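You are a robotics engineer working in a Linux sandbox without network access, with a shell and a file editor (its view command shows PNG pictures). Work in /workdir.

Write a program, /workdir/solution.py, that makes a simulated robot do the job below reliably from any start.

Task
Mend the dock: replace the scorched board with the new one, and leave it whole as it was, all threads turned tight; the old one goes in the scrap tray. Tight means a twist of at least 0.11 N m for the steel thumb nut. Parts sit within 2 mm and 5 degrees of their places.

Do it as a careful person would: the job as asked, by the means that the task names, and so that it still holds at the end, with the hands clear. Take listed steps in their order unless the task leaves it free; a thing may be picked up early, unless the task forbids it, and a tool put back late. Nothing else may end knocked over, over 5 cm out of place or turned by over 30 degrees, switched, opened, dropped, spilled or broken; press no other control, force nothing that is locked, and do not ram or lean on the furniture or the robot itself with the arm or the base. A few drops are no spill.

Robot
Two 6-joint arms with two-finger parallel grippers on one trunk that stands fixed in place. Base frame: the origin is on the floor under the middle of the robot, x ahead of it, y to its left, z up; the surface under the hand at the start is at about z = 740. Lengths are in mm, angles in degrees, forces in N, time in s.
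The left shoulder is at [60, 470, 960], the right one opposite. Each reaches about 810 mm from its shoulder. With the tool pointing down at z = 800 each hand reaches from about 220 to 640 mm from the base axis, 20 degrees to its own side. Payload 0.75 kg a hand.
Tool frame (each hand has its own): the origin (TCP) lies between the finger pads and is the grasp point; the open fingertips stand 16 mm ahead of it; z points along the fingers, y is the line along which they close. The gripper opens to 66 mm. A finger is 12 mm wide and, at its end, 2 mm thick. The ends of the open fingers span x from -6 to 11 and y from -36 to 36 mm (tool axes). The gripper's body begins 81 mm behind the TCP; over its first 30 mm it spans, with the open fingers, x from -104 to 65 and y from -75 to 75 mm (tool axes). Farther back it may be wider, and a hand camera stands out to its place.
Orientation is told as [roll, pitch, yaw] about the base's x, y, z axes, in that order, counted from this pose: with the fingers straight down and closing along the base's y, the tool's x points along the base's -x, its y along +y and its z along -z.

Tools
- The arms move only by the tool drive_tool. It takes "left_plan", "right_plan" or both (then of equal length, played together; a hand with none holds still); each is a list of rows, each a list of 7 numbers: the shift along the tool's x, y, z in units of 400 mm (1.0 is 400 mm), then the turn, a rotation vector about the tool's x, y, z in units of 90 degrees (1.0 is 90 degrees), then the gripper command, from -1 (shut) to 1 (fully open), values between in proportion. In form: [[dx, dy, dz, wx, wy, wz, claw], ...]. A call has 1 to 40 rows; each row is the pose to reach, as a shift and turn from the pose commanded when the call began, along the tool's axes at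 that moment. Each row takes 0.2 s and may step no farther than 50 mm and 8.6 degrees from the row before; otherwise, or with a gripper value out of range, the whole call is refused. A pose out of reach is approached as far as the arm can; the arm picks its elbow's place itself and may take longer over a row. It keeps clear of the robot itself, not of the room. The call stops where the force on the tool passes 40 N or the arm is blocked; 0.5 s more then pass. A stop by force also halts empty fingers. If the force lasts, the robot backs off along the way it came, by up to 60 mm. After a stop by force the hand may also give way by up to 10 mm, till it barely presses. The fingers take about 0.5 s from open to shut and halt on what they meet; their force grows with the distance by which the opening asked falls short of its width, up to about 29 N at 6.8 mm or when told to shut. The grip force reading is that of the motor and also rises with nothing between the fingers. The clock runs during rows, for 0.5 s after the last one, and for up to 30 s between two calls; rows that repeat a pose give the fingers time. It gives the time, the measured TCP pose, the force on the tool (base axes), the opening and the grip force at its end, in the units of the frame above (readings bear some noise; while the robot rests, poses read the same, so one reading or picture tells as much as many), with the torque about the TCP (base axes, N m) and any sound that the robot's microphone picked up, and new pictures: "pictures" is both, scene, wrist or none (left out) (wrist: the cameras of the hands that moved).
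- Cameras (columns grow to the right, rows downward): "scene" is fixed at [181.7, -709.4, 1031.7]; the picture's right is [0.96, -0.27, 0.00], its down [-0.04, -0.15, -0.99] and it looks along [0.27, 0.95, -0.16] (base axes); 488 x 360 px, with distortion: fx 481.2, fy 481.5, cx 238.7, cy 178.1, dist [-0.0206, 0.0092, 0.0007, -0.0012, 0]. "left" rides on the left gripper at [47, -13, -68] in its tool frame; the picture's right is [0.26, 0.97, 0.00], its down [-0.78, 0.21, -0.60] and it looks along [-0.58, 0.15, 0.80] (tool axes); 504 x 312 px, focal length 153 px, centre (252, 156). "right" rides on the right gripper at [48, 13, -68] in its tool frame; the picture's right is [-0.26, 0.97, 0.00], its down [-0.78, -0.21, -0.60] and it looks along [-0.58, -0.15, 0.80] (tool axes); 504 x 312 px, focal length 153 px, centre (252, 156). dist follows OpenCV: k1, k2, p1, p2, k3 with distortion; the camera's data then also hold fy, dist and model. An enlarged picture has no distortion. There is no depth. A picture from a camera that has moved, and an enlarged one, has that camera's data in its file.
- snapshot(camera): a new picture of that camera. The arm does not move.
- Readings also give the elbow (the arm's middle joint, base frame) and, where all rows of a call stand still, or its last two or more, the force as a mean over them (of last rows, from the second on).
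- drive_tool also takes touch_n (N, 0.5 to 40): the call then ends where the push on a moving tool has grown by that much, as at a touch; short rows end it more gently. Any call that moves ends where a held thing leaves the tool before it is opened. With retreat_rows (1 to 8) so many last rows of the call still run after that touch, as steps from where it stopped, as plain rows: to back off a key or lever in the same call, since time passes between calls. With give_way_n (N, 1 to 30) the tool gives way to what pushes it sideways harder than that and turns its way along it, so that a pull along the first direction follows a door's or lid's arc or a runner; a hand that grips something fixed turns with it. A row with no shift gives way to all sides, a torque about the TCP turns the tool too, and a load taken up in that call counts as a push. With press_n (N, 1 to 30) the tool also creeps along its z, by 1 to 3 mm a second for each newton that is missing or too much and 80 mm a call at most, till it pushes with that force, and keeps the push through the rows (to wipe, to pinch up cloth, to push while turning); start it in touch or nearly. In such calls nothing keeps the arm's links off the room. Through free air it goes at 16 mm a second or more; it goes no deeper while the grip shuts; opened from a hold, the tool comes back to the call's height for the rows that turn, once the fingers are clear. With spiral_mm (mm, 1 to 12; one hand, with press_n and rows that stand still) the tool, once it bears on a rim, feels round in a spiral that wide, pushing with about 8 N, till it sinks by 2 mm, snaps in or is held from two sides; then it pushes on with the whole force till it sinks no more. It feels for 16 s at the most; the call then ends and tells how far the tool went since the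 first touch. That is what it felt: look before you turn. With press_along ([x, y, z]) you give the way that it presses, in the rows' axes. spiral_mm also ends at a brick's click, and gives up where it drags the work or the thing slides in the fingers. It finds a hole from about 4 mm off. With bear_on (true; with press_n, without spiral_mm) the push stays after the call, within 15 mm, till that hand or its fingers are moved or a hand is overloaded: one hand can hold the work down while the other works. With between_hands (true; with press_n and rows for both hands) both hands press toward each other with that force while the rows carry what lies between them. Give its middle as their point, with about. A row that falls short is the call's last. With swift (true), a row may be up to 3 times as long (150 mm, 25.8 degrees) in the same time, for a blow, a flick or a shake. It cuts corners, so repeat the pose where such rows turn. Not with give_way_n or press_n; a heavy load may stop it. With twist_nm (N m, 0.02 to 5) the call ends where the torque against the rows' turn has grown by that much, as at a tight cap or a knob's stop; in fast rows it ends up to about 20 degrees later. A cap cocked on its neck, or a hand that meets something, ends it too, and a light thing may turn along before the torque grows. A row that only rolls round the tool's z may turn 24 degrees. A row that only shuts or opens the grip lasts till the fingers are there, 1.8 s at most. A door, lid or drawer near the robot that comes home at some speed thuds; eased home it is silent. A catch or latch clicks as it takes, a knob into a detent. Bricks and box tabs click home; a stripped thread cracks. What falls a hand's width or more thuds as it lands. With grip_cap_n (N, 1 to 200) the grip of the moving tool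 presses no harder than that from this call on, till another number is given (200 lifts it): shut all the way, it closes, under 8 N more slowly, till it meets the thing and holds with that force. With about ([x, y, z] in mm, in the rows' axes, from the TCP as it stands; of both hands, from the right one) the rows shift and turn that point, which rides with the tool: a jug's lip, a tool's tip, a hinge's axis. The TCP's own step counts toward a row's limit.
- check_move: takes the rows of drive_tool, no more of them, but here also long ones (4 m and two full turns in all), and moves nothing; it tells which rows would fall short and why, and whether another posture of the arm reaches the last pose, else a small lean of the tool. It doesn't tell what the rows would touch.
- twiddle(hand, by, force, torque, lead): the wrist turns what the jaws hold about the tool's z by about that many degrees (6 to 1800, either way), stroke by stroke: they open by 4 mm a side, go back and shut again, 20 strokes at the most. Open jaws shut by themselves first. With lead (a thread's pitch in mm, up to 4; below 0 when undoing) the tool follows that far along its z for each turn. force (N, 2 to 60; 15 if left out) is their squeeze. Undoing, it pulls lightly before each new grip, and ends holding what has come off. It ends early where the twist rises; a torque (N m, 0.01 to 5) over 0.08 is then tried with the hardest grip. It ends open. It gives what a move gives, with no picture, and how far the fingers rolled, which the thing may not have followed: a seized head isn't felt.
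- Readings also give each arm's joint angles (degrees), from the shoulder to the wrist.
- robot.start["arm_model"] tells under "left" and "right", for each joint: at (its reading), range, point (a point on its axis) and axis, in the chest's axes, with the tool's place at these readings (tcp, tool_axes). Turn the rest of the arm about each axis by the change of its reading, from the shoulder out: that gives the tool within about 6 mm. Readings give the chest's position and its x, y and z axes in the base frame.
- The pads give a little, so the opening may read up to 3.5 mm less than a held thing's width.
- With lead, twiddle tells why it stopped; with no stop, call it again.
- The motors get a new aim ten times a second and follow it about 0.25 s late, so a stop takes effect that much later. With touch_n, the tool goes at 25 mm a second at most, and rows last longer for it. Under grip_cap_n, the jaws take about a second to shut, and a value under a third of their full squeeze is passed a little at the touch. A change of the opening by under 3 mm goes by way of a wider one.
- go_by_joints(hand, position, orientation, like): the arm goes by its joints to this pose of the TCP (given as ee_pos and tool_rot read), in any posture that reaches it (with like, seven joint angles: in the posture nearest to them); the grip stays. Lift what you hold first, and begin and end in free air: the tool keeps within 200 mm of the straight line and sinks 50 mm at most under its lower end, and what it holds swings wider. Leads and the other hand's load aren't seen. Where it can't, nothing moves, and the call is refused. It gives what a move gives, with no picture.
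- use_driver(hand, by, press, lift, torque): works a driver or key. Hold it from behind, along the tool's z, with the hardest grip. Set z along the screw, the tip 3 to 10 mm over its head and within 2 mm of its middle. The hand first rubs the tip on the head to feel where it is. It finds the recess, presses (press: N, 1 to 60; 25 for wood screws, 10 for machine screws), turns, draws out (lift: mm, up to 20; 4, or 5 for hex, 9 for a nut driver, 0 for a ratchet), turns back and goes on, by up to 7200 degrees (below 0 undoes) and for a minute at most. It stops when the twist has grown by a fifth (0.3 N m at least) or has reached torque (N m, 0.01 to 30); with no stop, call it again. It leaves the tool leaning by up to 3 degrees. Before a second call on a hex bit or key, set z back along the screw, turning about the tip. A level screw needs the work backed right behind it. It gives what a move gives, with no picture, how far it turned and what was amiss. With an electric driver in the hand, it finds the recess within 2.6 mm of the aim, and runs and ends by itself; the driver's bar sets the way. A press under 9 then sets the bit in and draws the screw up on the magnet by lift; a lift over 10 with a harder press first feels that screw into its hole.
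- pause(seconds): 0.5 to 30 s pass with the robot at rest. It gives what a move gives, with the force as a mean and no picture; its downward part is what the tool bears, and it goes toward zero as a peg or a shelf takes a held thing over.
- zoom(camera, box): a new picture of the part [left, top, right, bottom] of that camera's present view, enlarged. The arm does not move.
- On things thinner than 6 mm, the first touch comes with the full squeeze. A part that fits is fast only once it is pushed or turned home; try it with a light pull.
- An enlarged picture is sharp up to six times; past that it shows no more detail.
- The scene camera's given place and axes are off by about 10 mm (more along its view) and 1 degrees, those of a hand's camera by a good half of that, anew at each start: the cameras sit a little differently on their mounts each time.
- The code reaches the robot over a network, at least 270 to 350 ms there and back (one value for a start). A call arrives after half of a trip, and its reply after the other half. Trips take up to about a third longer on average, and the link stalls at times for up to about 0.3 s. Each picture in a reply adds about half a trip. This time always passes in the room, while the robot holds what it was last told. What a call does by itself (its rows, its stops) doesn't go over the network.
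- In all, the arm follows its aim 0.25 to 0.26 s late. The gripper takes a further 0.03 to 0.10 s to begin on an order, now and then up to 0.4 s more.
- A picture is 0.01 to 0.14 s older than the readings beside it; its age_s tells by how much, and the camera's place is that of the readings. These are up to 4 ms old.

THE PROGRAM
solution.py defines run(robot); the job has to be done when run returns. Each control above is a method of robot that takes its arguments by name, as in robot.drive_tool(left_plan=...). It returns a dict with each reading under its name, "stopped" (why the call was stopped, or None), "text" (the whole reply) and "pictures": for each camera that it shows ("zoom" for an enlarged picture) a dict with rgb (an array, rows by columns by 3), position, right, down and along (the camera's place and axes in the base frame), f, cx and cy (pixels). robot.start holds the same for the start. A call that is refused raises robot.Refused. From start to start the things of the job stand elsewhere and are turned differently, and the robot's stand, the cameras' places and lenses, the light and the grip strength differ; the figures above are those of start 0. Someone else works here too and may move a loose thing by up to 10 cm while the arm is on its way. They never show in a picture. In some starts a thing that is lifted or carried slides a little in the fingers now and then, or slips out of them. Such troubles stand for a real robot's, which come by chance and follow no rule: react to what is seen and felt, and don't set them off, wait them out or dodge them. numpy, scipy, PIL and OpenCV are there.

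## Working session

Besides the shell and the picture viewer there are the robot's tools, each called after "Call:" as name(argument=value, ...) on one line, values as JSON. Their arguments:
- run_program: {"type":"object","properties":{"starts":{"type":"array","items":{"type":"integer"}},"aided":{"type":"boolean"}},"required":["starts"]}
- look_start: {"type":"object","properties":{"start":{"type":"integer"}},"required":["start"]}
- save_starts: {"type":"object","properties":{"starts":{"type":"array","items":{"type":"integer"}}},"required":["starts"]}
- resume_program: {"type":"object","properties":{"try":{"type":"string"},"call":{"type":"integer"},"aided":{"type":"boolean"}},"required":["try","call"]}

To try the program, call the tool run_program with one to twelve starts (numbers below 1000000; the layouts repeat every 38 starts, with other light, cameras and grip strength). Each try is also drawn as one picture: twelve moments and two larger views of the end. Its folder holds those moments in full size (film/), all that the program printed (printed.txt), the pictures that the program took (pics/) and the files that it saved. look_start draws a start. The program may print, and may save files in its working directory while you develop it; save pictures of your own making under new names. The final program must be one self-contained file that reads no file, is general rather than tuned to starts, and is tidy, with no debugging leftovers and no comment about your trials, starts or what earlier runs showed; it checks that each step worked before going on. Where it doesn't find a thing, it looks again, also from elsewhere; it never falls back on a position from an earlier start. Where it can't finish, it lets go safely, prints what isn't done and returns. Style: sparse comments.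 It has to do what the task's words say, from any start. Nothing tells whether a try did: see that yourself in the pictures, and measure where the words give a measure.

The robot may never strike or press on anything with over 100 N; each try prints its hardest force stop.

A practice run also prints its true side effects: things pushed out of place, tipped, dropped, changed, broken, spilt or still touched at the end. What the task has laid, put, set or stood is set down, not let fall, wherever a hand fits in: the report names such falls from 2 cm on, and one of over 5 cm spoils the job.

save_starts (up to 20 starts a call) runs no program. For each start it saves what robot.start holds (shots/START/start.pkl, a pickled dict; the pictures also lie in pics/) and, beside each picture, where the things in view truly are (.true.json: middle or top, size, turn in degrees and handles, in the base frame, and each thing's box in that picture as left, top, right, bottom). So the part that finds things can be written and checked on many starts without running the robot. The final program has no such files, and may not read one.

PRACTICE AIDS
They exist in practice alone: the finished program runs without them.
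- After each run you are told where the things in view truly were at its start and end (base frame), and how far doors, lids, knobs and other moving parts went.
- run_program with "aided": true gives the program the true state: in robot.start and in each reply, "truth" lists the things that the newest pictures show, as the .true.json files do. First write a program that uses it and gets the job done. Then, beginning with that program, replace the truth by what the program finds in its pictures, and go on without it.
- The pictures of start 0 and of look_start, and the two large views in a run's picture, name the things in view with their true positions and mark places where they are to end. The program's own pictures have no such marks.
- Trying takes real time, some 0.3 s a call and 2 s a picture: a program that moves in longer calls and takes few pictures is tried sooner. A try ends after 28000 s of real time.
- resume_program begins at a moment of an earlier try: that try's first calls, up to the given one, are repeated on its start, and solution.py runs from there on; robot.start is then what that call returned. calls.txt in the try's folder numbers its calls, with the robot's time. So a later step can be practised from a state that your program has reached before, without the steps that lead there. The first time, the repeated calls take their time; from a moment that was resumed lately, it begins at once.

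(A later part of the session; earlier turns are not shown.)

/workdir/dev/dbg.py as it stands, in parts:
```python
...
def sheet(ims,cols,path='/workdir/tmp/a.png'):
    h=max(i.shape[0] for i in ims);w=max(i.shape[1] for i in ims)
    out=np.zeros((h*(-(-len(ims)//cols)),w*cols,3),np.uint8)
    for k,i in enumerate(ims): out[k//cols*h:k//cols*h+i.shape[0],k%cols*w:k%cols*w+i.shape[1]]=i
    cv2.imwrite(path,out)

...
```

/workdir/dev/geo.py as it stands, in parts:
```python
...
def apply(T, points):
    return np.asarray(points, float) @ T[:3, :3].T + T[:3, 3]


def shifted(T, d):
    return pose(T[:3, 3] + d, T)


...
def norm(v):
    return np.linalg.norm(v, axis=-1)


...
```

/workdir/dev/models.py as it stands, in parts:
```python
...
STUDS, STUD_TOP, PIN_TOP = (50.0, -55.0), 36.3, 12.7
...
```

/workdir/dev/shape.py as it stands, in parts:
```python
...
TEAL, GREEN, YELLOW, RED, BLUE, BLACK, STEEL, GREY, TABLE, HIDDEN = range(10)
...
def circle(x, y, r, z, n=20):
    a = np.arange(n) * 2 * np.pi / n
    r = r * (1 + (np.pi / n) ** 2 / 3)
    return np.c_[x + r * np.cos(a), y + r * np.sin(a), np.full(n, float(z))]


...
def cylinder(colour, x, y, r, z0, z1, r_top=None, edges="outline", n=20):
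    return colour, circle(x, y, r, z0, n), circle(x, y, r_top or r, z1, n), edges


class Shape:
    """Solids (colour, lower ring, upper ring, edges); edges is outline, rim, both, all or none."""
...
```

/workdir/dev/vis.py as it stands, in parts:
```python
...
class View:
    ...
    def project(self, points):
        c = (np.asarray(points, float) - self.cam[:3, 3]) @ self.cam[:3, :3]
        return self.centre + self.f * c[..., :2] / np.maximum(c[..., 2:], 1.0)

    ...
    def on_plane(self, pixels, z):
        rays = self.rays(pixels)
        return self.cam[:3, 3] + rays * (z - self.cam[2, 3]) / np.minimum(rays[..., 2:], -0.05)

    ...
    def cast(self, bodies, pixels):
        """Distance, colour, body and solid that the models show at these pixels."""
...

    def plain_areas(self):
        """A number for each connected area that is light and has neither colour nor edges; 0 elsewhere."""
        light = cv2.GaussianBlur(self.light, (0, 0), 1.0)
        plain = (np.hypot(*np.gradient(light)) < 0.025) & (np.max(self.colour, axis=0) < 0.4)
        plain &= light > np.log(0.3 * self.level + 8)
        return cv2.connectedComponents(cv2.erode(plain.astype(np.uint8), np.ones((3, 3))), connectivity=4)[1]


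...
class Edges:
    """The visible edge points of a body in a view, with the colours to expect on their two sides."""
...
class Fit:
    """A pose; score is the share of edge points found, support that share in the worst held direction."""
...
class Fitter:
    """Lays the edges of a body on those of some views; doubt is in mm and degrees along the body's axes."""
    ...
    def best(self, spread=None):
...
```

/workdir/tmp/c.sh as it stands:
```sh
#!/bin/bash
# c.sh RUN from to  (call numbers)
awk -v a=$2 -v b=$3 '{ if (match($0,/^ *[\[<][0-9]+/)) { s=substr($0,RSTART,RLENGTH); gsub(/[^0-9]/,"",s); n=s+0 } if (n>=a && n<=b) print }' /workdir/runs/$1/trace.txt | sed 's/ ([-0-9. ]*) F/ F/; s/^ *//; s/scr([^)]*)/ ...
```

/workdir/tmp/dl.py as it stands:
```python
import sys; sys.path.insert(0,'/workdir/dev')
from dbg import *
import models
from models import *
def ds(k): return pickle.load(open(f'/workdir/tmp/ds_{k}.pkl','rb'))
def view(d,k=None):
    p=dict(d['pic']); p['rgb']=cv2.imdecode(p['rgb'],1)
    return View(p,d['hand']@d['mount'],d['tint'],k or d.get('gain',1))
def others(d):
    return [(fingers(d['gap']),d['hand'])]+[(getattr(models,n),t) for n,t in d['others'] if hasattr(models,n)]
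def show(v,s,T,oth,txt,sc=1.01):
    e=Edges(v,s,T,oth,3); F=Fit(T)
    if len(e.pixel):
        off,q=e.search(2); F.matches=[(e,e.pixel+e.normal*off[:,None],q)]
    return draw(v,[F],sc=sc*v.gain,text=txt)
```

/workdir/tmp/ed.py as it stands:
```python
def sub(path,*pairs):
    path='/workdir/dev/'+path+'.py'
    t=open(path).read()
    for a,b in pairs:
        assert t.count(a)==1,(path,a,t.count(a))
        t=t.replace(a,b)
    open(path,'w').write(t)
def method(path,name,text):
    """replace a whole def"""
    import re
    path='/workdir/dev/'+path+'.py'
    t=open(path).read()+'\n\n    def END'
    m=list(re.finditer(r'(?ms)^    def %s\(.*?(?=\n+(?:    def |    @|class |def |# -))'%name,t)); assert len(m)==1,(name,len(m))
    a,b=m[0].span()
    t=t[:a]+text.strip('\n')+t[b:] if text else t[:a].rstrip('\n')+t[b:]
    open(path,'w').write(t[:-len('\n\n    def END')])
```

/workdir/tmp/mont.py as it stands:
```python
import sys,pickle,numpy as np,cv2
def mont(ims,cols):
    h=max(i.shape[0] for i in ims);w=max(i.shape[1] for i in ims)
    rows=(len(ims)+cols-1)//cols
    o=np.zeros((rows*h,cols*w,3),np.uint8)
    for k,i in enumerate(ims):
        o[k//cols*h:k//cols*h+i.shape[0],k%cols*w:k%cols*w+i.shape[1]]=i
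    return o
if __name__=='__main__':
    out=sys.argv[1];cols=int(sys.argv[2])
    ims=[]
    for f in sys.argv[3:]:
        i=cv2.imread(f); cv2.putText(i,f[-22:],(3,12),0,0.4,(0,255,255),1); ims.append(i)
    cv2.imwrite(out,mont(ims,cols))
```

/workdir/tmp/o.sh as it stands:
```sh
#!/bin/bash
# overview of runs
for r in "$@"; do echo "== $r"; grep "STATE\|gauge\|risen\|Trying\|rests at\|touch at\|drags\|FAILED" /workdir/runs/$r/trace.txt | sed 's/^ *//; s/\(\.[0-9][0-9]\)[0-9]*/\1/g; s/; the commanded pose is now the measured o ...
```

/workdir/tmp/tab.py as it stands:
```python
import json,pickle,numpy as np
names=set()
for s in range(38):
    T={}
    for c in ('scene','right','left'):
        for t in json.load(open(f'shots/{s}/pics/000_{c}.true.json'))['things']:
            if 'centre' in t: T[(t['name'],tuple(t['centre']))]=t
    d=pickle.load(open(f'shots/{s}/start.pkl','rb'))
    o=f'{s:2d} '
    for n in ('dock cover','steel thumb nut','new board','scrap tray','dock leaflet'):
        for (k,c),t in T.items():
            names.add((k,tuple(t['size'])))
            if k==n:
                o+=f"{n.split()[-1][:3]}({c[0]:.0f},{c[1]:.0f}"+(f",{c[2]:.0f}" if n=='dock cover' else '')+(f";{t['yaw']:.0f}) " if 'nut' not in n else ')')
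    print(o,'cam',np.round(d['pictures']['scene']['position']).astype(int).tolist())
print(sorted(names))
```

```bash
cd /workdir; cat dev/e17.py; python3 tmp/tab.py; ls runs/043_start150
```

```text
from job import *  #DEV
import inspect
def trials(job, part, n):
    self=job; arm, entry, holes = self.arm, part.hold.entry, part.hold.holes
    self.recall(self.base)
    seat = facing(part, arm, self.base.T @ part.seat)
    if part is self.new:
        self.visit(self.base, seat @ inv(arm.held))
        seat = facing(part, arm, self.base.T @ part.seat)
    rng=np.random.default_rng(1)
    for k in range(n):
        self.travel(shifted(seat @ inv(arm.held), (entry + 32) * Z))
        arm.move(shifted(seat @ inv(arm.held), (entry + (23 if part.round else 14)) * Z), 4)
        self.check_hold()
        if part is self.new:
            self.sight(self.base, np.array([5,5,3,.2,.2,.2])); seat=self.base.T@part.seat
        else: seat=self.aim(part)
        if 1: a=rng.uniform(0,6.28); off=np.array([np.cos(a),np.sin(a),0])*rng.uniform(2.3,3.3); yaw=rng.uniform(-.7,.7)
        hand = shifted(seat@flat(0,0,0,yaw), off) @ inv(arm.held)
        arm.descend([shifted(hand, (entry + height) * Z) for height in (9, 4)])
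        arm.settle(1.0)
        arm.lower(hand, np.arange(entry - 1, -9, -2.0))
        def where(): return apply(arm.T @ arm.held, holes) - apply(seat, holes)
        say('TRIAL',k,off,yaw,'rests',where().round(1).tolist())
        if where()[:,2].max()>0.5*entry:
            if 0:
                arm.call('drive_tool',**{f'{arm.name}_plan':[[0,0,0,0,0,0,-1]]*4},press_n=6,spiral_mm=5,press_along=[float(v) for v in -arm.T[2,:3]])
                arm.start_afresh()
            else:
                top=where()[:,2].mean()
                for half in range(9):
                    t=(half+np.arange(1,7)/6)*np.pi
                    arm.follow([(shifted(hand,(r*np.cos(x),r*np.sin(x),top-6)),9) for x,r in zip(t,0.7+t/2/np.pi*1.0)])
                    if where()[:,2].mean()<top-1.8: break
            say('RESULT','built-in' if k%2==0 else 'own',where().round(1).tolist())
        self.check_hold(); tr()
        arm.ease(arm.error())
        arm.move(shifted(arm.goal, (entry + 8) * Z), 3)
        self.check_hold(); tr()

def run(robot):
    job, done = restore(robot, Job)
    try:
        part={5:job.new,7:job.nuts[1],6:job.cover}[done]
        move=job.plan(part,job.base); job.use(move.arm); job.take(part,move.grasp)
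        trials(job,part,12)
    finally:
        dump()
 0 cov(380,45,768;-90) nut(380,100)nut(380,-5)boa(465,-90;-156) tra(405,204;13) lea(655,-64;-95)  cam [182, -709, 1032]
 1 cov(480,95,768;-90) nut(480,150)nut(480,45)boa(372,216;71) tra(596,243;-88)  cam [185, -651, 1105]
 2 cov(430,45,768;-90) nut(430,100)nut(430,-5)boa(284,-54;-167) tra(546,79;-99)  cam [153, -771, 1089]
 3 cov(380,145,768;-90) nut(380,200)nut(380,95)boa(263,157;141) tra(495,259;-103) lea(689,88;-98)  cam [277, 788, 1360]
 4 cov(430,95,768;-90) nut(430,150)nut(430,45)boa(394,-52;132) tra(563,113;-104)  cam [271, -626, 1356]
 5 cov(480,95,768;-90) nut(480,150)nut(480,45)boa(377,-83;175) tra(364,91;27) lea(682,42;-105)  cam [283, 678, 1356]
 6 cov(430,45,768;-90) nut(430,100)nut(430,-5)boa(472,-142;161) tra(563,112;-87)  cam [366, 614, 1347]
 7 cov(380,145,768;-90) nut(380,200)nut(380,95)boa(270,201;179) tra(504,95;-94) lea(725,117;-104)  cam [10, 760, 1351]
 8 cov(480,-55,768;-90) nut(480,0)nut(480,-105)boa(326,-202;126) tra(348,66;-174)  cam [199, 677, 1080]
 9 cov(480,-55,768;-90) nut(480,0)nut(480,-105)boa(320,12;143) tra(609,37;-77)  cam [283, -147, 1729]
10 cov(380,95,768;-90) nut(380,150)nut(380,45)boa(310,-87;-117) tra(513,102;-84)  cam [260, 826, 1060]
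11 cov(430,-55,768;-90) nut(430,0)nut(430,-105)boa(278,-44;141) tra(528,39;-79)  cam [-166, 497, 1228]
12 cov(430,95,768;-90) nut(430,150)nut(430,45)boa(262,31;17) tra(548,214;-82) lea(776,56;-106)  cam [-136, -468, 1225]
13 cov(430,145,768;-90) nut(430,200)nut(430,95)boa(307,154;118) tra(541,277;-68)  cam [-41, 829, 1149]
14 cov(430,95,768;-90) nut(430,150)nut(430,45)boa(277,155;169) tra(537,181;-85)  cam [121, 341, 1701]
15 cov(430,-5,768;-90) nut(430,50)nut(430,-55)boa(540,-2;139) tra(531,131;-84)  cam [137, 591, 1314]
16 cov(380,95,768;-90) nut(380,150)nut(380,45)boa(287,233;-87) tra(501,213;-101) lea(697,39;-97)  cam [22, 715, 1321]
17 cov(430,-5,768;-90) nut(430,50)nut(430,-55)boa(330,-146;-2) tra(307,32;-103) lea(635,-71;-81)  cam [-237, 492, 1164]
18 cov(430,95,768;-90) nut(430,150)nut(430,45)boa(294,60;27) tra(580,149;-106)  cam [-190, -458, 1125]
19 cov(530,95,768;-90) nut(530,150)nut(530,45)boa(470,-49;99) tra(403,148;-130)  cam [249, 791, 1094]
20 cov(430,45,768;-90) nut(430,100)nut(430,-5)boa(280,61;120) tra(561,200;-90)  cam [210, 67, 1717]
21 cov(480,95,768;-90) nut(480,150)nut(480,45)boa(380,70;-63) tra(530,233;-11)  cam [5, 782, 1138]
22 cov(430,-55,768;-90) nut(430,0)nut(430,-105)boa(344,-220;-118) tra(573,86;-81)  cam [162, 702, 1070]
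23 cov(380,95,768;-90) nut(380,150)nut(380,45)boa(334,-82;-73) tra(505,134;-99) lea(705,15;-98)  cam [288, 730, 1338]
24 cov(380,145,768;-90) nut(380,200)nut(380,95)boa(309,288;-7) tra(485,299;-89) lea(694,32;-102)  cam [324, 1008, 1042]
25 cov(430,45,768;-90) nut(430,100)nut(430,-5)boa(279,-122;178) tra(549,170;-88) lea(736,-2;-98)  cam [382, 800, 1164]
26 cov(380,45,768;-90) nut(380,100)nut(380,-5)boa(287,184;105) tra(495,158;-84) lea(677,36;-85)  cam [198, -700, 1051]
27 cov(380,145,768;-90) nut(380,200)nut(380,95)boa(336,-56;-68) tra(397,295;153) lea(670,139;-88)  cam [258, -608, 1033]
28 cov(480,95,768;-90) nut(480,150)nut(480,45)boa(370,-113;-116) tra(588,205;-86)  cam [287, 823, 1064]
29 cov(430,95,768;-90) nut(430,150)nut(430,45)boa(466,-72;69) tra(536,231;-76) lea(727,74;-96)  cam [164, 724, 1214]
30 cov(430,95,768;-90) nut(430,150)nut(430,45)boa(298,9;144) tra(578,234;-76)  cam [169, 916, 1106]
31 cov(480,45,768;-90) nut(480,100)nut(480,-5)boa(359,-12;113) tra(589,198;-85)  cam [-196, -413, 1035]
32 cov(380,95,768;-90) nut(380,150)nut(380,45)boa(338,-74;99) tra(328,252;-158) lea(622,3;-82)  cam [310, -696, 1055]
33 cov(380,145,768;-90) nut(380,200)nut(380,95)boa(282,-4;-21) tra(492,271;-73) lea(691,11;-82)  cam [-3, 806, 1227]
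34 cov(480,45,768;-90) nut(480,100)nut(480,-5)boa(384,-70;88) tra(612,166;-94)  cam [169, -567, 1304]
35 cov(480,45,768;-90) nut(480,100)nut(480,-5)boa(332,-1;29) tra(358,168;-53)  cam [383, -688, 1242]
36 cov(330,95,768;-90) nut(330,150)nut(330,45)boa(316,-125;-168) tra(439,197;-76) lea(657,48;-79)  cam [338, -726, 1040]
37 cov(430,-55,768;-90) nut(430,0)nut(430,-105)boa(494,-192;-104) tra(461,90;23)  cam [419, -708, 1369]
[('dock base', (130.0, 56.0, 43.0)), ('dock cover', (130.0, 56.0, 33.0)), ('dock leaflet', (420.0, 193.0, 265.0)), ('middle frame', (150.0, 128.0, 23.0)), ('new board', (82.0, 42.0, 15.0)), ('scrap tray', (125.0, 85.0, 20.0)), ('steel thumb nut', (15.0, 15.0, 11.0))]
calls.txt
film
film.png
log.pkl
pics
printed.txt
solution.py
state_179.pkl
state_307.pkl
state_343.pkl
state_384.pkl
state_430.pkl
state_475.pkl
state_50.pkl
state_574.pkl
state_760.pkl
state_880.pkl
trace.txt
```

```bash
cd /workdir; tmp/o.sh 043_start119 043_start129 043_start150 043_start133 040_start15 040_start19 040_start35 040_start9 042_start36 | grep -v "^gauge.*S[0-9]*:[1-4] " | cut -c1-900
```

```text
== 043_start119
 S48:1 t65.5
 S48:2 t65.5
touch at 0.0| S351:5 t539.7
drags 0.81 0.79 2.58|drags 0.76 0.68 9.34|touch at -0.9| S391:6 t593.8
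touch at 2.5|rests at [[1.2,0.1,-0.3],[1.1,0.1,-0.4]] | S459:7 t695.9
rests at [[3.1,0.6,12.7],[3.0,0.7,13.1]] |rests at [[2.9,0.2,12.5],[2.7,0.2,13.0]] |rests at [[1.3,0.1,0.3],[1.0,0.1,1.0]] | S524:8 t779.1
rests at [[0.6,-0.1,0.1]] |gauge 0.3 of 0.0|gauge 0.3 of 0.0| S662:9 t989.8
rests at [[1.3,-0.0,4.2]] |rests at [[0.8,0.6,4.1]] |rests at [[0.7,0.1,4.0]] |rests at [[3.7,0.2,4.0]] [1.53 0. 0. ]|rests at [[-0.7,0.5,-0.5]] [-1.53 0. 0. ]|gauge 0.1 of 0.0|gauge 0.0 of 0.0| S834:10 t1242.6

== 043_start129
 S49:1 t64.2
 S49:2 t64.2
touch at -1.2| S373:5 t580.5
drags 0.77 0.59 3.36|drags 0.76 0.41 9.33|touch at -1.3| S422:6 t647.8
touch at 0.7|rests at [[0.6,-0.1,0.6],[0.8,-0.1,0.2]] | S496:7 t754.2
rests at [[0.3,-0.5,0.3],[0.1,-0.5,0.2]] | S553:8 t831.7
rests at [[1.6,-0.7,-0.5]] |gauge 0.6 of 0.0|gauge 0.5 of 0.0| S705:9 t1068.6
rests at [[0.8,0.8,1.3]] |Trying again: the fingers slid off a thumb nut.| S751:9 t1132.2
Trying again: the thumb nut was not where it had been.| S771:9 t1152.2
Trying again: the thumb nut was not where it had been.| S776:9 t1155.3
rests at [[1.0,0.3,-2.9]] |gauge -0.6 of 0.0|gauge -0.3 of 0.0| S913:10 t1370.9

== 043_start150
 S50:1 t67.5
 S50:2 t67.5
touch at -4.3| S343:5 t543.7
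drags 0.76 0.77 1.32|drags 0.79 0.55 8.37|touch at 0.1| S384:6 t601.2
rests at [[0.4,0.4,0.8],[0.8,0.4,0.4]] | S430:7 t665.8
rests at [[0.6,1.5,1.0],[0.9,1.5,0.9]] | S475:8 t733.3
rests at [[0.3,-0.7,3.7]] |rests at [[-0.2,-0.6,3.9]] |rests at [[-0.1,-0.5,4.0]] |rests at [[2.2,-2.1,4.0]] [1.53 0. 0. ]|rests at [[-0.6,-2.3,3.9]] [-1.53 0. 0. ]|rests at [[1.5,-1.9,3.8]] [0.76 1.32 0. ]|rests at [[-1.0,-1.3,3.9]] [-0.76 -1.32 0. ]|rests at [[-0.4,1.2,3.8]] [-0.76 1.32 0. ]|rests at [[1.9,-4.3,3.2]] [ 0.76 -1.32 0. ]|Trying again: the thumb nut would not go on.| S574:8 t857.8
touch at -1.9|rests at [[-0.3,-1.1,3.5]] |rests at [[-0.6,-1.0,3.6]] |rests at [[0.5,-0.1,-2.4]] |gauge -0.4 of 0.0|gauge -0.1 of 0.0| S760:9 t1145.0
rests at [[-0.2,0.3,0.8]] |gauge 0.4 of 0.0|gauge 0.2 of 0.0| S880:10 t1344.0

== 043_start133
 S48:1 t63.7
 S48:2 t63.7
touch at -0.3| S354:5 t543.5
drags 0.76 0.76 0.07|drags 0.78 0.52 9.06|touch at -1.2| S398:6 t602.5
touch at 3.2|rests at [[-2.3,0.6,7.2],[-2.7,0.6,7.0]] |rests at [[-2.2,-0.9,7.2],[-1.9,-0.9,7.3]] |rests at [[-0.1,0.1,0.7],[0.1,0.1,0.7]] | S502:7 t744.9
rests at [[-0.1,1.2,0.4],[-0.4,1.2,0.4]] | S554:8 t812.3
rests at [[0.5,-0.3,-0.1]] |gauge 0.3 of 0.0|gauge 0.4 of 0.0| S698:9 t1029.8
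rests at [[1.1,-1.0,4.0]] |rests at [[-0.0,-2.5,4.0]] |rests at [[-0.6,-0.8,3.5]] |rests at [[2.0,-1.1,8.3]] [1.53 0. 0. ]|rests at [[-3.7,-0.8,7.5]] [-1.53 0. 0. ]|Trying again: a pose is out of reach.| S784:9 t1130.8
Trying again: the left arm fell short (stopped in row 5 (left hand): the force on the tool passed its limit at| S790:9 t1142.8
FAILED tighten the first thumb nut the thumb nut is nowhere to be seen|
== 040_start15
 S43:1 t53.2
touch at 0.0| S345:4 t528.0
drags 0.76 0.72 2.90|drags 0.77 0.54 9.23|touch at -0.9| S390:5 t589.9
FAILED fit the new board no arm can take the new board where it must go|
== 040_start19
 S43:1 t55.1
touch at -1.2| S348:4 t555.5
drags 0.45 0.75 5.81|drags 0.74 0.74 4.47|drags 0.76 0.65 1.30|drags 0.75 0.60 9.14|touch at -0.9| S409:5 t641.2
FAILED fit the new board no arm can take the new board where it must go|
== 040_start35
 S41:1 t52.2
touch at 4.4| S339:4 t519.2
drags 0.79 0.77 0.08|drags 0.76 0.54 11.53|touch at -0.7| S379:5 t572.8
rests at [[0.6,-0.1,-0.3],[0.2,-0.1,-0.3]] | S417:6 t625.1
Trying again: the cover was not where it had been.| S429:6 t639.4
touch at 1.8|rests at [[5.3,-1.9,12.8],[4.8,-1.9,12.9]] |rests at [[2.9,0.1,12.2],[2.3,0.2,12.4]] |rests at [[2.2,0.3,12.2],[1.8,0.3,12.5]] |rests at [[5.1,-0.2,12.6],[5.0,-0.2,12.8]] [2.18 0. 0. ]|rests at [[-0.2,0.2,0.6],[-0.4,0.2,0.9]] [-2.18 0. 0. ]| S546:7 t801.3
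rests at [[0.9,-0.5,-0.6]] |gauge 0.3 of 0.0|gauge 0.2 of 0.0| S692:8 t1023.1
rests at [[1.3,-0.7,0.2]] |gauge 0.3 of 0.0|gauge 0.2 of 0.0| S832:9 t1246.1

== 040_start9
 S43:1 t55.9
touch at 0.4| S335:4 t552.9
drags 0.41 0.87 5.93|drags 0.80 0.81 0.34|drags 0.72 0.34 4.98|touch at -2.0| S406:5 t653.5
rests at [[0.9,0.3,0.8],[0.7,0.3,0.5]] | S449:6 t719.3
rests at [[1.2,0.7,0.6],[1.3,0.7,0.4]] | S496:7 t788.1
rests at [[0.7,0.4,0.1]] |gauge 0.1 of 0.0|gauge 0.1 of 0.0| S650:8 t1035.5
rests at [[0.3,0.7,-0.5]] |gauge 0.2 of 0.0|gauge 0.2 of 0.0| S794:9 t1268.6

== 042_start36
```

```bash
cd /workdir; grep -h -A1 "risen" runs/04*/trace.txt | grep risen | tr '\n' ' ' | sed 's/  */ /g'; echo; grep -l "still on its thread" runs/*/trace.txt; tmp/c.sh 043_start150 476 530
```

```text
 risen [ 0.48 -0.46 0.1 ] risen [0.02 0.44 0.14] risen [-0.15 -0.31 0.07] risen [ 0.12 -0.24 0.42] risen [-1.26 -0.88 -0.04] risen [-1.51 0.05 0.89] risen [-0.81 -0.24 0.41] risen [-0.65 -0.07 0.55] risen [-1.5 0.01 0.22] risen [-0.26 -0.63 0.73] risen [ 0.59 -0.11 -0.41] risen [-0.7 -3.5 0.4] risen [-0.09 0.35 0.28] risen [ 0.16 -2.45 0.84] risen [-1.52 0.27 -0.28] risen [-2.79 -3.75 4.83] risen [-0.34 -0.17 0.15] risen [-1.04 1.39 0.15] risen [-0.17 1.35 -0.3 ] 
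runs/031_start19/trace.txt
runs/031_start9/trace.txt
[476] 736.0 r (327.9 104.1 816.7) e(1.2 0.3 0.7) F(0.1 0.4 -3.3) Tz -0.03 q7 -29.0 gap 66.0
[477] 740.5 r (282.7 -397.4 966.8) e(2.7 2.6 2.8) F(3.9 0.5 1.0) Tz 0.04 q7 14.9 gap 66.0
[478] 742.9 l (327.0 270.4 816.8) e(-0.3 -0.0 0.8) F(-2.1 2.4 2.2) Tz 0.03 q7 6.5 gap 26.0
<479> NUT 1.00 1.00 at (325.5 270.6 739.7) -35.2 tilt 0.0 moved (-0.3 -0.9 -0.3) (0.0 0.0 -0.0)
[480] 744.5 l (327.5 269.0 816.6) e(0.4 -0.5 0.6) F(-3.1 1.5 1.2) Tz 0.01 q7 6.4 gap 26.0
[481] 747.6 l (327.8 268.6 767.3) e(0.7 -0.8 1.8) F(0.8 -0.7 1.4) Tz 0.04 q7 6.6 gap 26.0
<482> NUT 0.93 0.89 at (326.2 271.2 740.0) -35.2 tilt 0.0 moved (0.8 0.6 -0.0) (-0.0 0.0 -0.0)
[483] 749.5 l (327.1 268.9 761.6) e(-0.8 -1.1 0.1) F(0.1 -0.9 2.7) Tz 0.01 q7 6.6 gap 26.0
[484] 750.7 l (327.7 269.7 757.4) e(-0.2 -0.3 -0.1) F(0.5 -0.8 1.4) Tz 0.04 q7 6.5 gap 26.0
<485> NUT 0.84 0.77 at (326.0 271.1 740.0) -35.2 tilt 0.0 moved (-0.2 -0.0 0.0) (-0.0 0.0 0.0)
[486] 752.4 l (327.6 269.8 756.1) e(-0.1 -0.2 -0.4) F(0.9 -1.5 1.9) Tz 0.03 q7 6.5 gap 26.0
[487] 753.9 l (327.6 269.9 747.7) e(-0.1 -0.1 0.2) F(1.3 -0.5 1.7) Tz -0.03 q7 6.8 gap 26.0
[488] 755.2 l (327.8 269.8 743.9) e(0.1 -0.2 0.4) F(0.5 -1.1 1.9) Tz 0.0 q7 6.8 gap 26.0
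[489] 756.6 l (327.7 269.9 743.4) e(0.0 -0.1 -0.1) F(1.0 -1.6 1.3) Tz -0.03 q7 6.8 gap 13.8
[490] 759.8 l (328.1 269.9 811.5) e(0.5 -0.0 0.1) F(0.6 0.5 -5.0) Tz -0.03 q7 6.6 gap 13.8
<491> NUT 0.93 0.91 at (326.3 270.8 808.3) -35.8 tilt 0.1 moved (-0.2 0.4 -0.2) (-0.0 0.1 0.0)
plan thumb nut left cost 0.4 lean 0 [326.73 153.75 783.8 ] -49 True
[492] 762.4 l (326.7 150.9 823.9) e(-1.5 -0.9 0.0) F(-2.9 3.5 0.2) Tz 0.01 q7 7.3 gap 13.8
[493] 763.9 l (327.8 150.3 816.4) e(-0.4 -1.4 1.5) F(-0.1 0.8 1.6) Tz 0.02 q7 7.4 gap 13.8
<494> NUT 0.97 0.95 at (326.3 151.3 812.7) -49.0 tilt 0.1 moved (-0.0 0.0 0.0) (0.0 0.2 0.0)
<495> FITTED_COVER 0.86 0.90 at (327.5 99.1 752.5) -89.8 tilt 0.0 moved (0.8 0.3 0.5) (0.0 0.0 0.2)
<496> STUD 0.75 0.67 at (326.8 154.7 752.0) -89.8 tilt 0.0 moved (-0.6 0.7 -0.0) (0.0 -0.0 -0.0)
[497] 768.0 l (327.4 151.7 800.9) e(-0.9 -1.0 0.0) F(0.6 -0.1 2.3) Tz 0.04 q7 7.4 gap 13.8
[498] 769.2 l (327.9 152.6 797.1) e(-0.4 -0.1 0.2) F(-0.3 -1.2 2.1) Tz 0.02 q7 7.4 gap 13.8
<499> NUT 0.98 0.95 at (326.4 153.9 793.6) -49.0 tilt 0.1 moved (-0.0 0.0 0.1) (-0.1 -0.1 -0.0)
[500] 771.2 l (327.1 153.5 792.7) e(-1.2 0.8 -0.6) F(-1.0 0.6 1.7) Tz 0.05 q7 7.4 gap 13.8
[501] 772.3 l (327.6 153.9 792.2) e(-0.7 1.2 -1.1) F(-0.5 1.5 0.2) Tz -0.03 q7 7.1 gap 13.8
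[502] 773.4 l (329.0 153.5 792.1) e(0.7 0.7 -1.2) F(2.0 -1.7 -0.5) Tz 0.02 q7 7.7 gap 13.8
[503] 774.4 l (329.0 153.4 792.1) e(0.7 0.6 -1.2) F(1.2 -0.7 0.1) Tz 0.0 q7 7.8 gap 13.8
[504] 775.5 l (328.6 152.9 792.1) e(0.3 0.2 -1.2) F(0.6 -0.1 -1.4) Tz -0.01 q7 7.4 gap 13.8
[505] 777.0 l (328.7 153.0 790.9) e(0.4 0.3 0.1) F(-1.3 2.3 4.8) Tz 0.01 q7 7.5 gap 13.8
[506] 778.3 l (328.7 152.8 790.8) e(0.4 0.1 2.0) F(-3.1 1.6 6.4) Tz 0.01 q7 7.5 gap 13.8
<507> NUT 0.99 0.97 at (327.1 154.0 787.5) -48.8 tilt 0.1 moved (-0.1 0.0 0.1) (0.0 0.0 0.0)
rests at [[0.3, -0.7, 3.7]] [0. 0. 0.]
[508] 780.3 l (328.9 152.0 792.2) e(0.5 -0.7 -1.0) F(2.7 -2.1 -3.2) Tz -0.04 q7 7.4 gap 13.8
[509] 781.4 l (329.3 152.3 792.5) e(0.9 -0.4 -0.7) F(1.4 -1.6 -0.7) Tz 0.02 q7 7.6 gap 13.8
[510] 782.5 l (329.2 152.3 792.6) e(0.9 -0.4 -0.6) F(1.7 -1.8 -0.8) Tz 0.04 q7 7.6 gap 13.8
[511] 783.6 l (328.0 152.6 792.7) e(-0.4 -0.1 -0.5) F(-0.2 0.5 -1.9) Tz 0.01 q7 7.8 gap 13.8
[512] 785.1 l (328.1 152.9 790.9) e(-0.3 0.2 0.2) F(-0.3 0.9 3.1) Tz 0.0 q7 7.8 gap 13.8
[513] 786.4 l (328.1 152.8 790.9) e(-0.3 0.1 2.2) F(-1.5 2.0 6.4) Tz 0.04 q7 7.8 gap 13.8
<514> NUT 0.99 0.97 at (326.6 154.2 787.7) -48.7 tilt 0.4 moved (-0.0 0.0 0.1) (0.1 0.1 0.0)
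rests at [[-0.2, -0.6, 3.9]] [0. 0. 0.]
[515] 788.4 l (328.2 151.8 792.5) e(-0.2 -0.9 -0.7) F(3.3 -2.7 -2.5) Tz 0.0 q7 7.6 gap 13.8
[516] 789.5 l (328.0 152.7 792.9) e(-0.4 0.0 -0.3) F(-0.1 0.4 -1.2) Tz 0.02 q7 7.7 gap 13.8
[517] 791.0 l (327.9 152.9 791.1) e(-0.5 0.2 0.4) F(-1.0 0.1 1.1) Tz 0.04 q7 7.8 gap 13.8
[518] 792.3 l (327.9 153.0 790.9) e(-0.5 0.3 2.2) F(-1.5 2.1 7.3) Tz 0.06 q7 7.8 gap 13.8
<519> NUT 0.99 0.97 at (326.7 154.2 787.8) -48.7 tilt 0.4 moved (-0.0 0.0 0.0) (0.0 0.0 0.0)
rests at [[-0.1, -0.5, 4.0]] [0. 0. 0.]
[520] 794.4 l (327.1 153.8 790.9) e(-2.8 1.1 -2.2) F(0.3 0.5 -3.6) Tz 0.01 q7 7.5 gap 13.8
[521] 795.5 l (328.3 153.1 793.9) e(-1.7 0.4 -0.6) F(2.5 -2.1 -2.9) Tz 0.03 q7 7.3 gap 13.8
[522] 796.5 l (329.3 152.9 794.1) e(-0.6 0.2 -0.4) F(-1.5 1.2 -0.6) Tz 0.01 q7 7.4 gap 13.8
[523] 797.6 l (329.4 152.8 794.2) e(-0.5 0.1 -0.3) F(-1.7 2.6 -1.5) Tz 0.0 q7 7.4 gap 13.8
[524] 798.7 l (329.6 152.7 794.4) e(-0.3 0.0 -0.1) F(-1.1 1.8 -2.0) Tz 0.01 q7 7.4 gap 13.8
[525] 800.4 l (330.5 151.6 791.0) e(0.5 -1.1 0.4) F(-0.9 1.3 2.4) Tz 0.02 q7 7.4 gap 13.8
[526] 801.7 l (330.5 151.5 791.0) e(0.5 -1.2 2.4) F(-1.4 1.5 6.3) Tz 0.03 q7 7.4 gap 13.8
<527> NUT 0.99 0.97 at (329.0 152.7 787.8) -48.9 tilt 0.2 moved (-0.0 0.0 0.0) (0.1 0.0 0.0)
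rests at [[2.2, -2.1, 4.0]] [1.53 0.   0.  ]
[528] 803.7 l (329.3 152.5 793.4) e(2.4 -0.2 0.3) F(3.5 -4.4 -1.8) Tz 0.0 q7 7.3 gap 13.8
[529] 804.8 l (327.4 153.2 792.9) e(0.5 0.6 -0.2) F(-0.5 0.4 -1.6) Tz -0.02 q7 7.6 gap 13.8
[530] 805.9 l (327.0 153.2 793.0) e(0.1 0.6 -0.1) F(-0.6 1.2 0.4) Tz 0.04 q7 7.6 gap 13.8
```

```bash
cd /workdir/tmp; python3 v3.py; cat ../dev/dbg.py | head -80
```

```text
024_start22
027_start0
039_start19 51:-0.1 137:4.5
039_start9 51:-0.0 135:3.9
040_start15 52:1.4 134:4.9 180:-0.3 272:4.7
040_start19 51:-0.0 139:4.7 188:0.2 276:4.9
040_start35 49:0.2 138:4.9 185:0.2 269:4.9
040_start9 52:-0.3 132:4.5 179:-0.0 266:4.5
043_start119 57:-0.2 146:4.7 190:-0.2 279:4.3
043_start129 57:2.0 139:4.7 158:4.8 208:-0.2 293:4.6 891:-0.0
043_start133 57:0.3 146:5.3 195:-1.1 282:4.0
043_start140 57:-0.1 141:4.8 190:-0.4 274:4.6 319:4.6 410:4.7 470:4.7 522:5.1 614:3.7 658:5.1
043_start148 55:-0.1 142:4.8 193:0.4 277:5.2
043_start150 59:-0.1 142:4.4 188:-0.5 271:4.5
from vis import *
import sys,pickle,glob
sys.path.insert(0,'/workdir/tmp')
from mont import mont
np.set_printoptions(precision=2,suppress=True,linewidth=200)
def draw(view,fits=(),bodies=(),sc=1,text=''):
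    im=cv2.resize(np.clip(view.rgb,0,255).astype(np.uint8)[:,:,::-1],None,fx=sc,fy=sc,interpolation=cv2.INTER_CUBIC)
    def dot(p,c):
        p=(p+0.5)*sc-0.5
        if sc>1: cv2.circle(im,(int(p[0]*16),int(p[1]*16)),12,c,-1,cv2.LINE_AA,4)
        elif 0<=p[0]<im.shape[1]-1 and 0<=p[1]<im.shape[0]-1: im[int(p[1]+.5),int(p[0]+.5)]=c
    for i,(s,T) in enumerate(bodies):
        for p in Edges(view,s,T,[b for j,b in enumerate(bodies) if j!=i],3).pixel: dot(p,(255,0,255))
    for f in fits:
        for e,tg,q in f.matches:
            if e.view is not view: continue
            px=view.project(apply(f.T,e.points));r=((px-tg)*e.normal).sum(1)
            for p,a,b in zip(px,r,q): dot(p,(0,255,0) if abs(a)<1.2 and b>.15 else (0,0,255))
    cv2.putText(im,text,(3,12),0,0.42,(0,0,0),3);cv2.putText(im,text,(3,12),0,0.42,(0,255,255),1)
    return im
def bundle(build,par,obs,free=None,reach=3,prior=1.0):
    """obs: list of (list of (view,kwargs,others)), T; one GN step on par, poses marginalised"""
    keys=list(free or par); H=np.eye(len(keys))*prior; g=np.zeros(len(keys)); cache={}
    def shapes(kw):
        k=tuple(kw.items())
        if k not in cache: cache[k]=[build(**par,**kw)]+[build(**{**par,n:par[n]+1e-3},**kw) for n in keys]
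        return cache[k]
    allr=[];sc=[]
    for o in obs:
        T=o['T']
        for it in range(2):
            Js=[];rs=[];ws=[]
            for v,kw,oth in o['views']:
                S=shapes(kw);e=Edges(v,S[0],T,oth,3)
                if not len(e.pixel): continue
                off,q=e.search(reach);tg=e.pixel+e.normal*off[:,None]
                res=lambda s,T:((v.project(apply(T,s.at(e.edge,e.t)))-tg)*e.normal).sum(1)
                r=res(S[0],T)
                Js.append(np.stack([(res(S[0],T@pose(d[:3]*.01,rot(d[3:]*.01)))-r)/.01 for d in np.eye(6)]+[(res(s,T)-r)/1e-3 for s in S[1:]],1))
                rs.append(r);ws.append(q*np.clip(1-(r/(reach*1.0))**2,0,1)**2)
            J=np.vstack(Js);r=np.concatenate(rs);w=np.concatenate(ws)
            A=J.T@(J*w[:,None]);b=J.T@(w*r)
            pr=np.array(o.get('prior',[1e-3]*6));aw=inv(o.get('T0',T))@T
            A[:6,:6]+=np.diag(pr);b[:6]+=pr*np.r_[aw[:3,3],rotvec(aw)]
            Ai=np.linalg.inv(A[:6,:6]);d=-Ai@b[:6]
            if it==0: T=T@pose(d[:3],rot(d[3:]))
        o['tmp']=(T,Ai,A[:6,6:],b[:6])
        H+=A[6:,6:]-A[6:,:6]@Ai@A[:6,6:];g+=b[6:]-A[6:,:6]@Ai@b[:6]
        allr.append(np.sqrt((w*r*r).sum()/w.sum()));sc.append(((abs(r)<1.2)&(w>.1)).mean());o['score']=sc[-1]
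    dp=-np.linalg.solve(H,g)
    for o in obs:
        T,Ai,B,b=o['tmp'];d=-Ai@(b+B@dp);o['T']=T@pose(d[:3],rot(d[3:]))
    par=dict(par)
    for k,x in zip(keys,dp): par[k]=round(float(par[k]+x),3)
    print('rms %.3f score %.3f'%(np.mean(allr),np.mean(sc)))
    return par
def load(run):
    L=pickle.load(open(f'/workdir/runs/{run}/log.pkl','rb'))
    for l in L:
        if l[0]=='zoom' and l[2]['rgb'].ndim<3: l[2]['rgb']=cv2.imdecode(l[2]['rgb'],1)
    return L
def view_of(l):
    return View(l[2],l[3]['mount'],l[3]['tint'])
def sheet(ims,cols,path='/workdir/tmp/a.png'):
    h=max(i.shape[0] for i in ims);w=max(i.shape[1] for i in ims)
    out=np.zeros((h*(-(-len(ims)//cols)),w*cols,3),np.uint8)
    for k,i in enumerate(ims): out[k//cols*h:k//cols*h+i.shape[0],k%cols*w:k%cols*w+i.shape[1]]=i
    cv2.imwrite(path,out)

def rect(view,T,z,xr,yr,s=5,grid=10):
    xs=np.arange(xr[0],xr[1],1/s);ys=np.arange(yr[1],yr[0],-1/s)
    P=np.stack([*np.meshgrid(xs,ys),np.full((len(ys),len(xs)),float(z))],-1)
    px=view.project(apply(T,P)).astype(np.float32)
    im=cv2.remap(np.clip(view.rgb,0,255).astype(np.uint8)[:,:,::-1],px[...,0],px[...,1],cv2.INTER_CUBIC)
    for x in range(int(np.ceil(xr[0]/grid))*grid,int(xr[1]),grid):
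        cv2.putText(im,str(x),(int((x-xr[0])*s)-8,10),0,.33,(0,255,255),1)
        for y in range(int(np.ceil(yr[0]/grid))*grid,int(yr[1]),grid):
            cv2.drawMarker(im,(int((x-xr[0])*s),int((yr[1]-y)*s)),(0,0,255),cv2.MARKER_CROSS,5)
            cv2.putText(im,str(y),(0,int((yr[1]-y)*s)+3),0,.33,(0,255,255),1)
    return im
```

View /workdir/tmp/a.png

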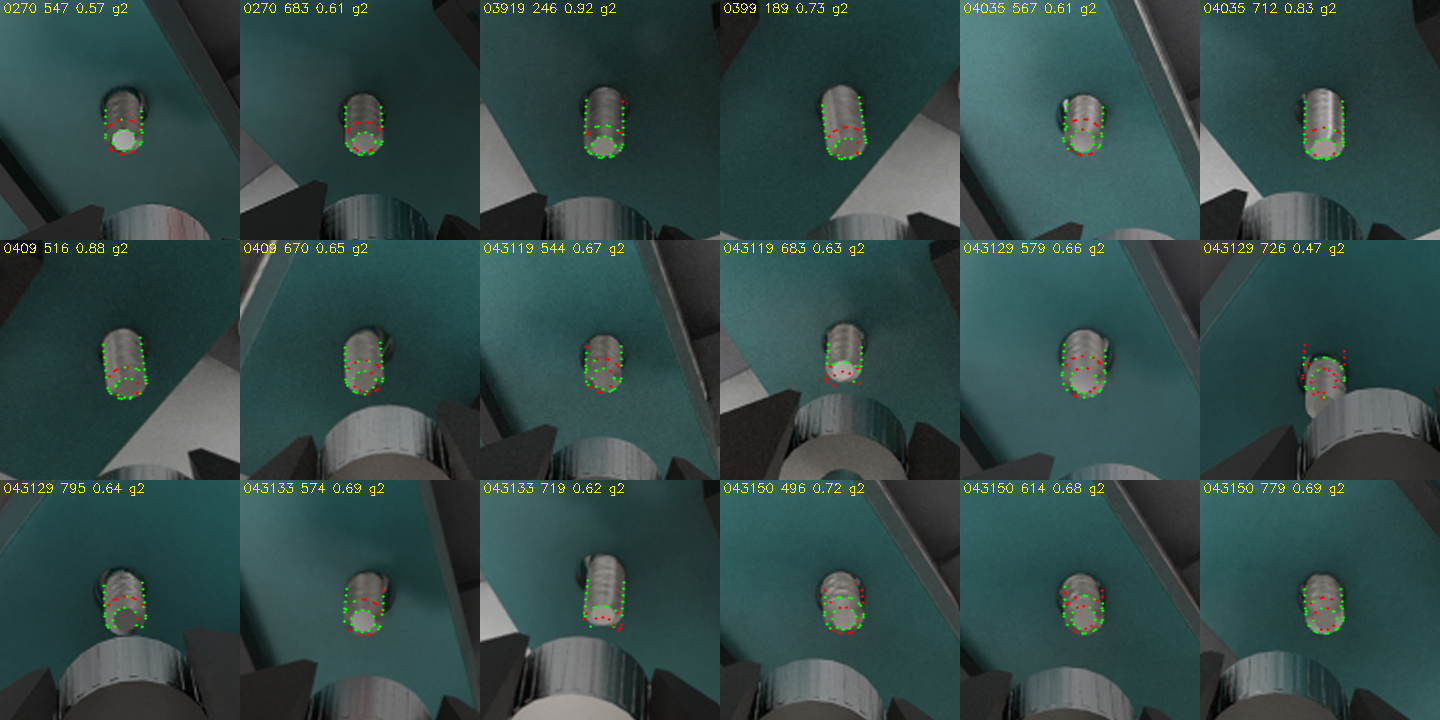

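```bash
cd /workdir/tmp; cat > v7.py <<'E'
from dl import *
D=ds('STUD'); ims=[]
A=Shape([cylinder(STEEL,0,0,2.5,24,STUD_TOP-1),cylinder(STEEL,0,0,2.5,STUD_TOP-1,STUD_TOP,1.52)])
for k,d in D.items():
    v=view(d); F=Fitter([v],[A],d['T'],others(d),d['doubt']).best()
    v1=view(d,1)
    c=v1.project(apply(F.T,(0,0,32))).astype(int)
    im=np.clip(v1.rgb,0,255).astype(np.uint8)[:,:,::-1]
    im=cv2.copyMakeBorder(im,120,120,120,120,0)[c[1]+120-55:c[1]+120+55,c[0]+120-40:c[0]+120+40]
    im=cv2.resize(im,None,fx=3,fy=3,interpolation=cv2.INTER_CUBIC)
    for p in Edges(v1,A,F.T,others(d),5).pixel:
        q=(p-c+(40,55)+.5)*3-.5; cv2.circle(im,tuple(q.round().astype(int).tolist()),1,(0,255,0),-1)
    cv2.putText(im,'%s %d %.2f %s'%(k[0][:3]+k[0][9:],k[1],F.merit,(F.T-d['found'])[:2,3].round(1)),(3,12),0,0.42,(0,255,255),1); ims.append(im)
sheet(ims,6)
E
python3 v7.py
```

```text
(no output)
```

View /workdir/tmp/a.png

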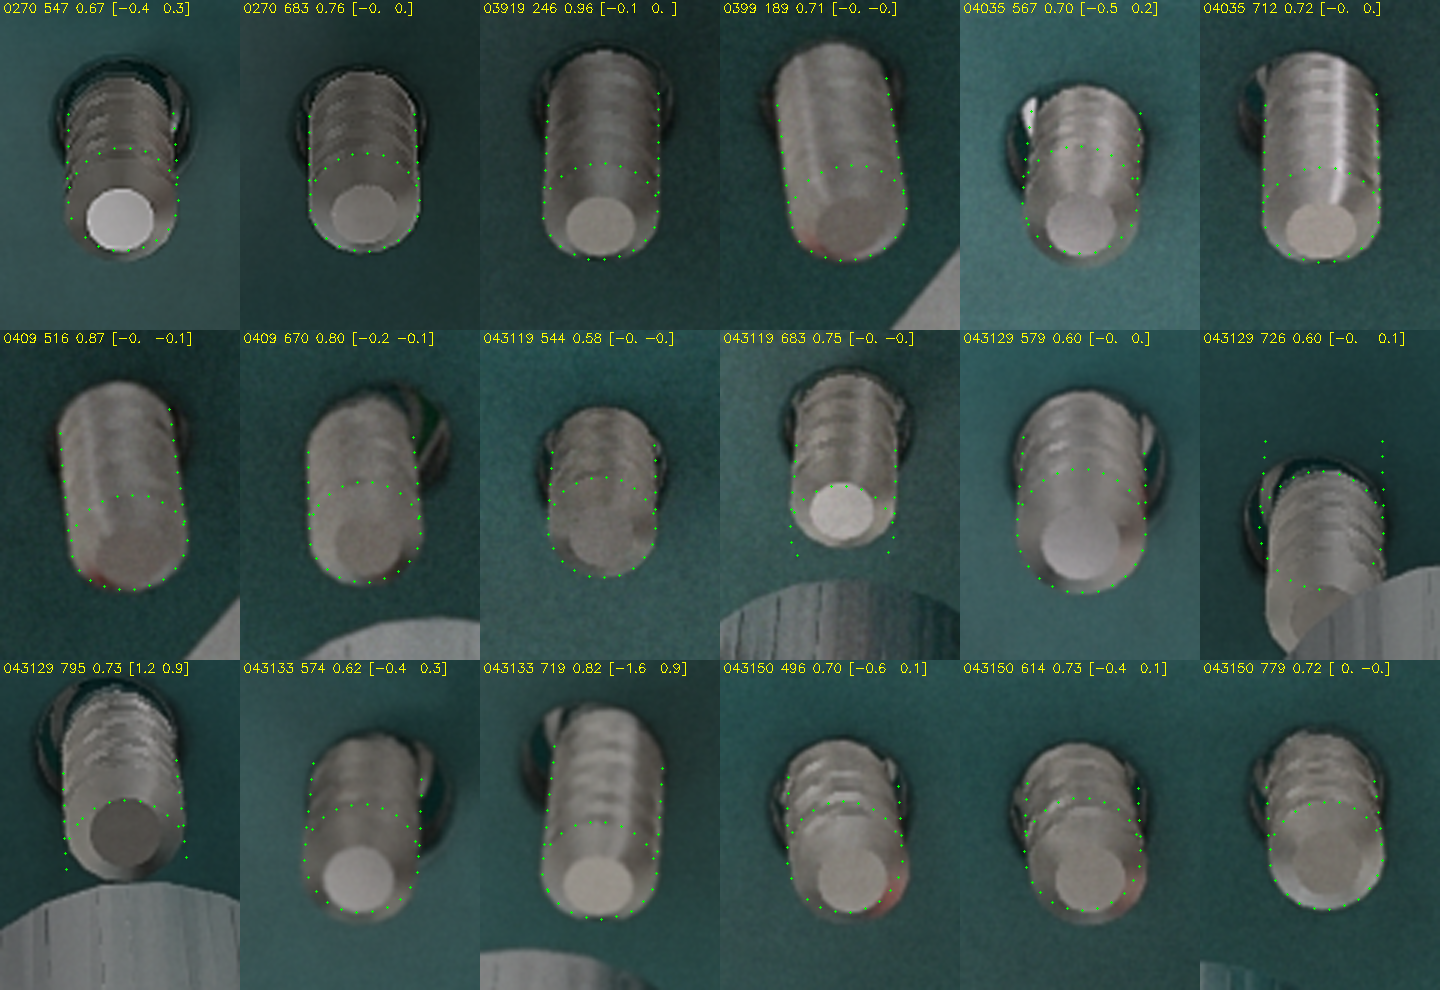

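```bash
cd /workdir/tmp; cat > e.py <<'E'
from ed import *
sub('vis',('''    def plain_areas(self):''','''    def against_teal(self, body, point):
        """Where this point of a steel body lies, by the outline round it on a teal ground, and the likeness."""
        pixel = self.project(point)
        reach = int(4 * self.f / norm(point - self.cam[:3, 3]))
        window = np.mgrid[-reach:reach + 1, -reach:reach + 1].T
        outline = np.isfinite(self.cast([body], pixel + window.reshape(-1, 2))[0]).reshape(window.shape[:2])
        likeness = cv2.matchTemplate(self.warmth, outline.astype(np.float32), cv2.TM_CCOEFF_NORMED)
        _, best, _, corner = cv2.minMaxLoc(likeness)
        return self.on_plane(np.add(corner, reach), point[2]), best

    def plain_areas(self):'''))
E
python3 e.py; cat > v7.py <<'E'
from dl import *
D=ds('STUD'); ims=[]
A=Shape([cylinder(STEEL,0,0,2.5,24,STUD_TOP-1),cylinder(STEEL,0,0,2.5,STUD_TOP-1,STUD_TOP,1.52,'both')])
for k,d in D.items():
    v=view(d); tip=apply(d['T'],STUD_TOP*Z); p,m=v.against_teal((A,d['T']),tip); F=Fit(shifted(d['T'],p-tip))
    v1=view(d,1)
    c=v1.project(apply(F.T,(0,0,32))).astype(int)
    im=np.clip(v1.rgb,0,255).astype(np.uint8)[:,:,::-1]
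    im=cv2.copyMakeBorder(im,120,120,120,120,0)[c[1]+120-55:c[1]+120+55,c[0]+120-40:c[0]+120+40]
    im=cv2.resize(im,None,fx=3,fy=3,interpolation=cv2.INTER_CUBIC)
    for p in Edges(v1,A,F.T,others(d),5).pixel:
        q=(p-c+(40,55)+.5)*3-.5; cv2.circle(im,tuple(q.round().astype(int).tolist()),1,(0,255,0),-1)
    cv2.putText(im,'%s %d %.2f %s'%(k[0][:3]+k[0][9:],k[1],m,(F.T-d['found'])[:2,3].round(1)),(3,12),0,0.42,(0,255,255),1); ims.append(im)
sheet(ims,6)
E
python3 v7.py
```

```text
(no output)
```

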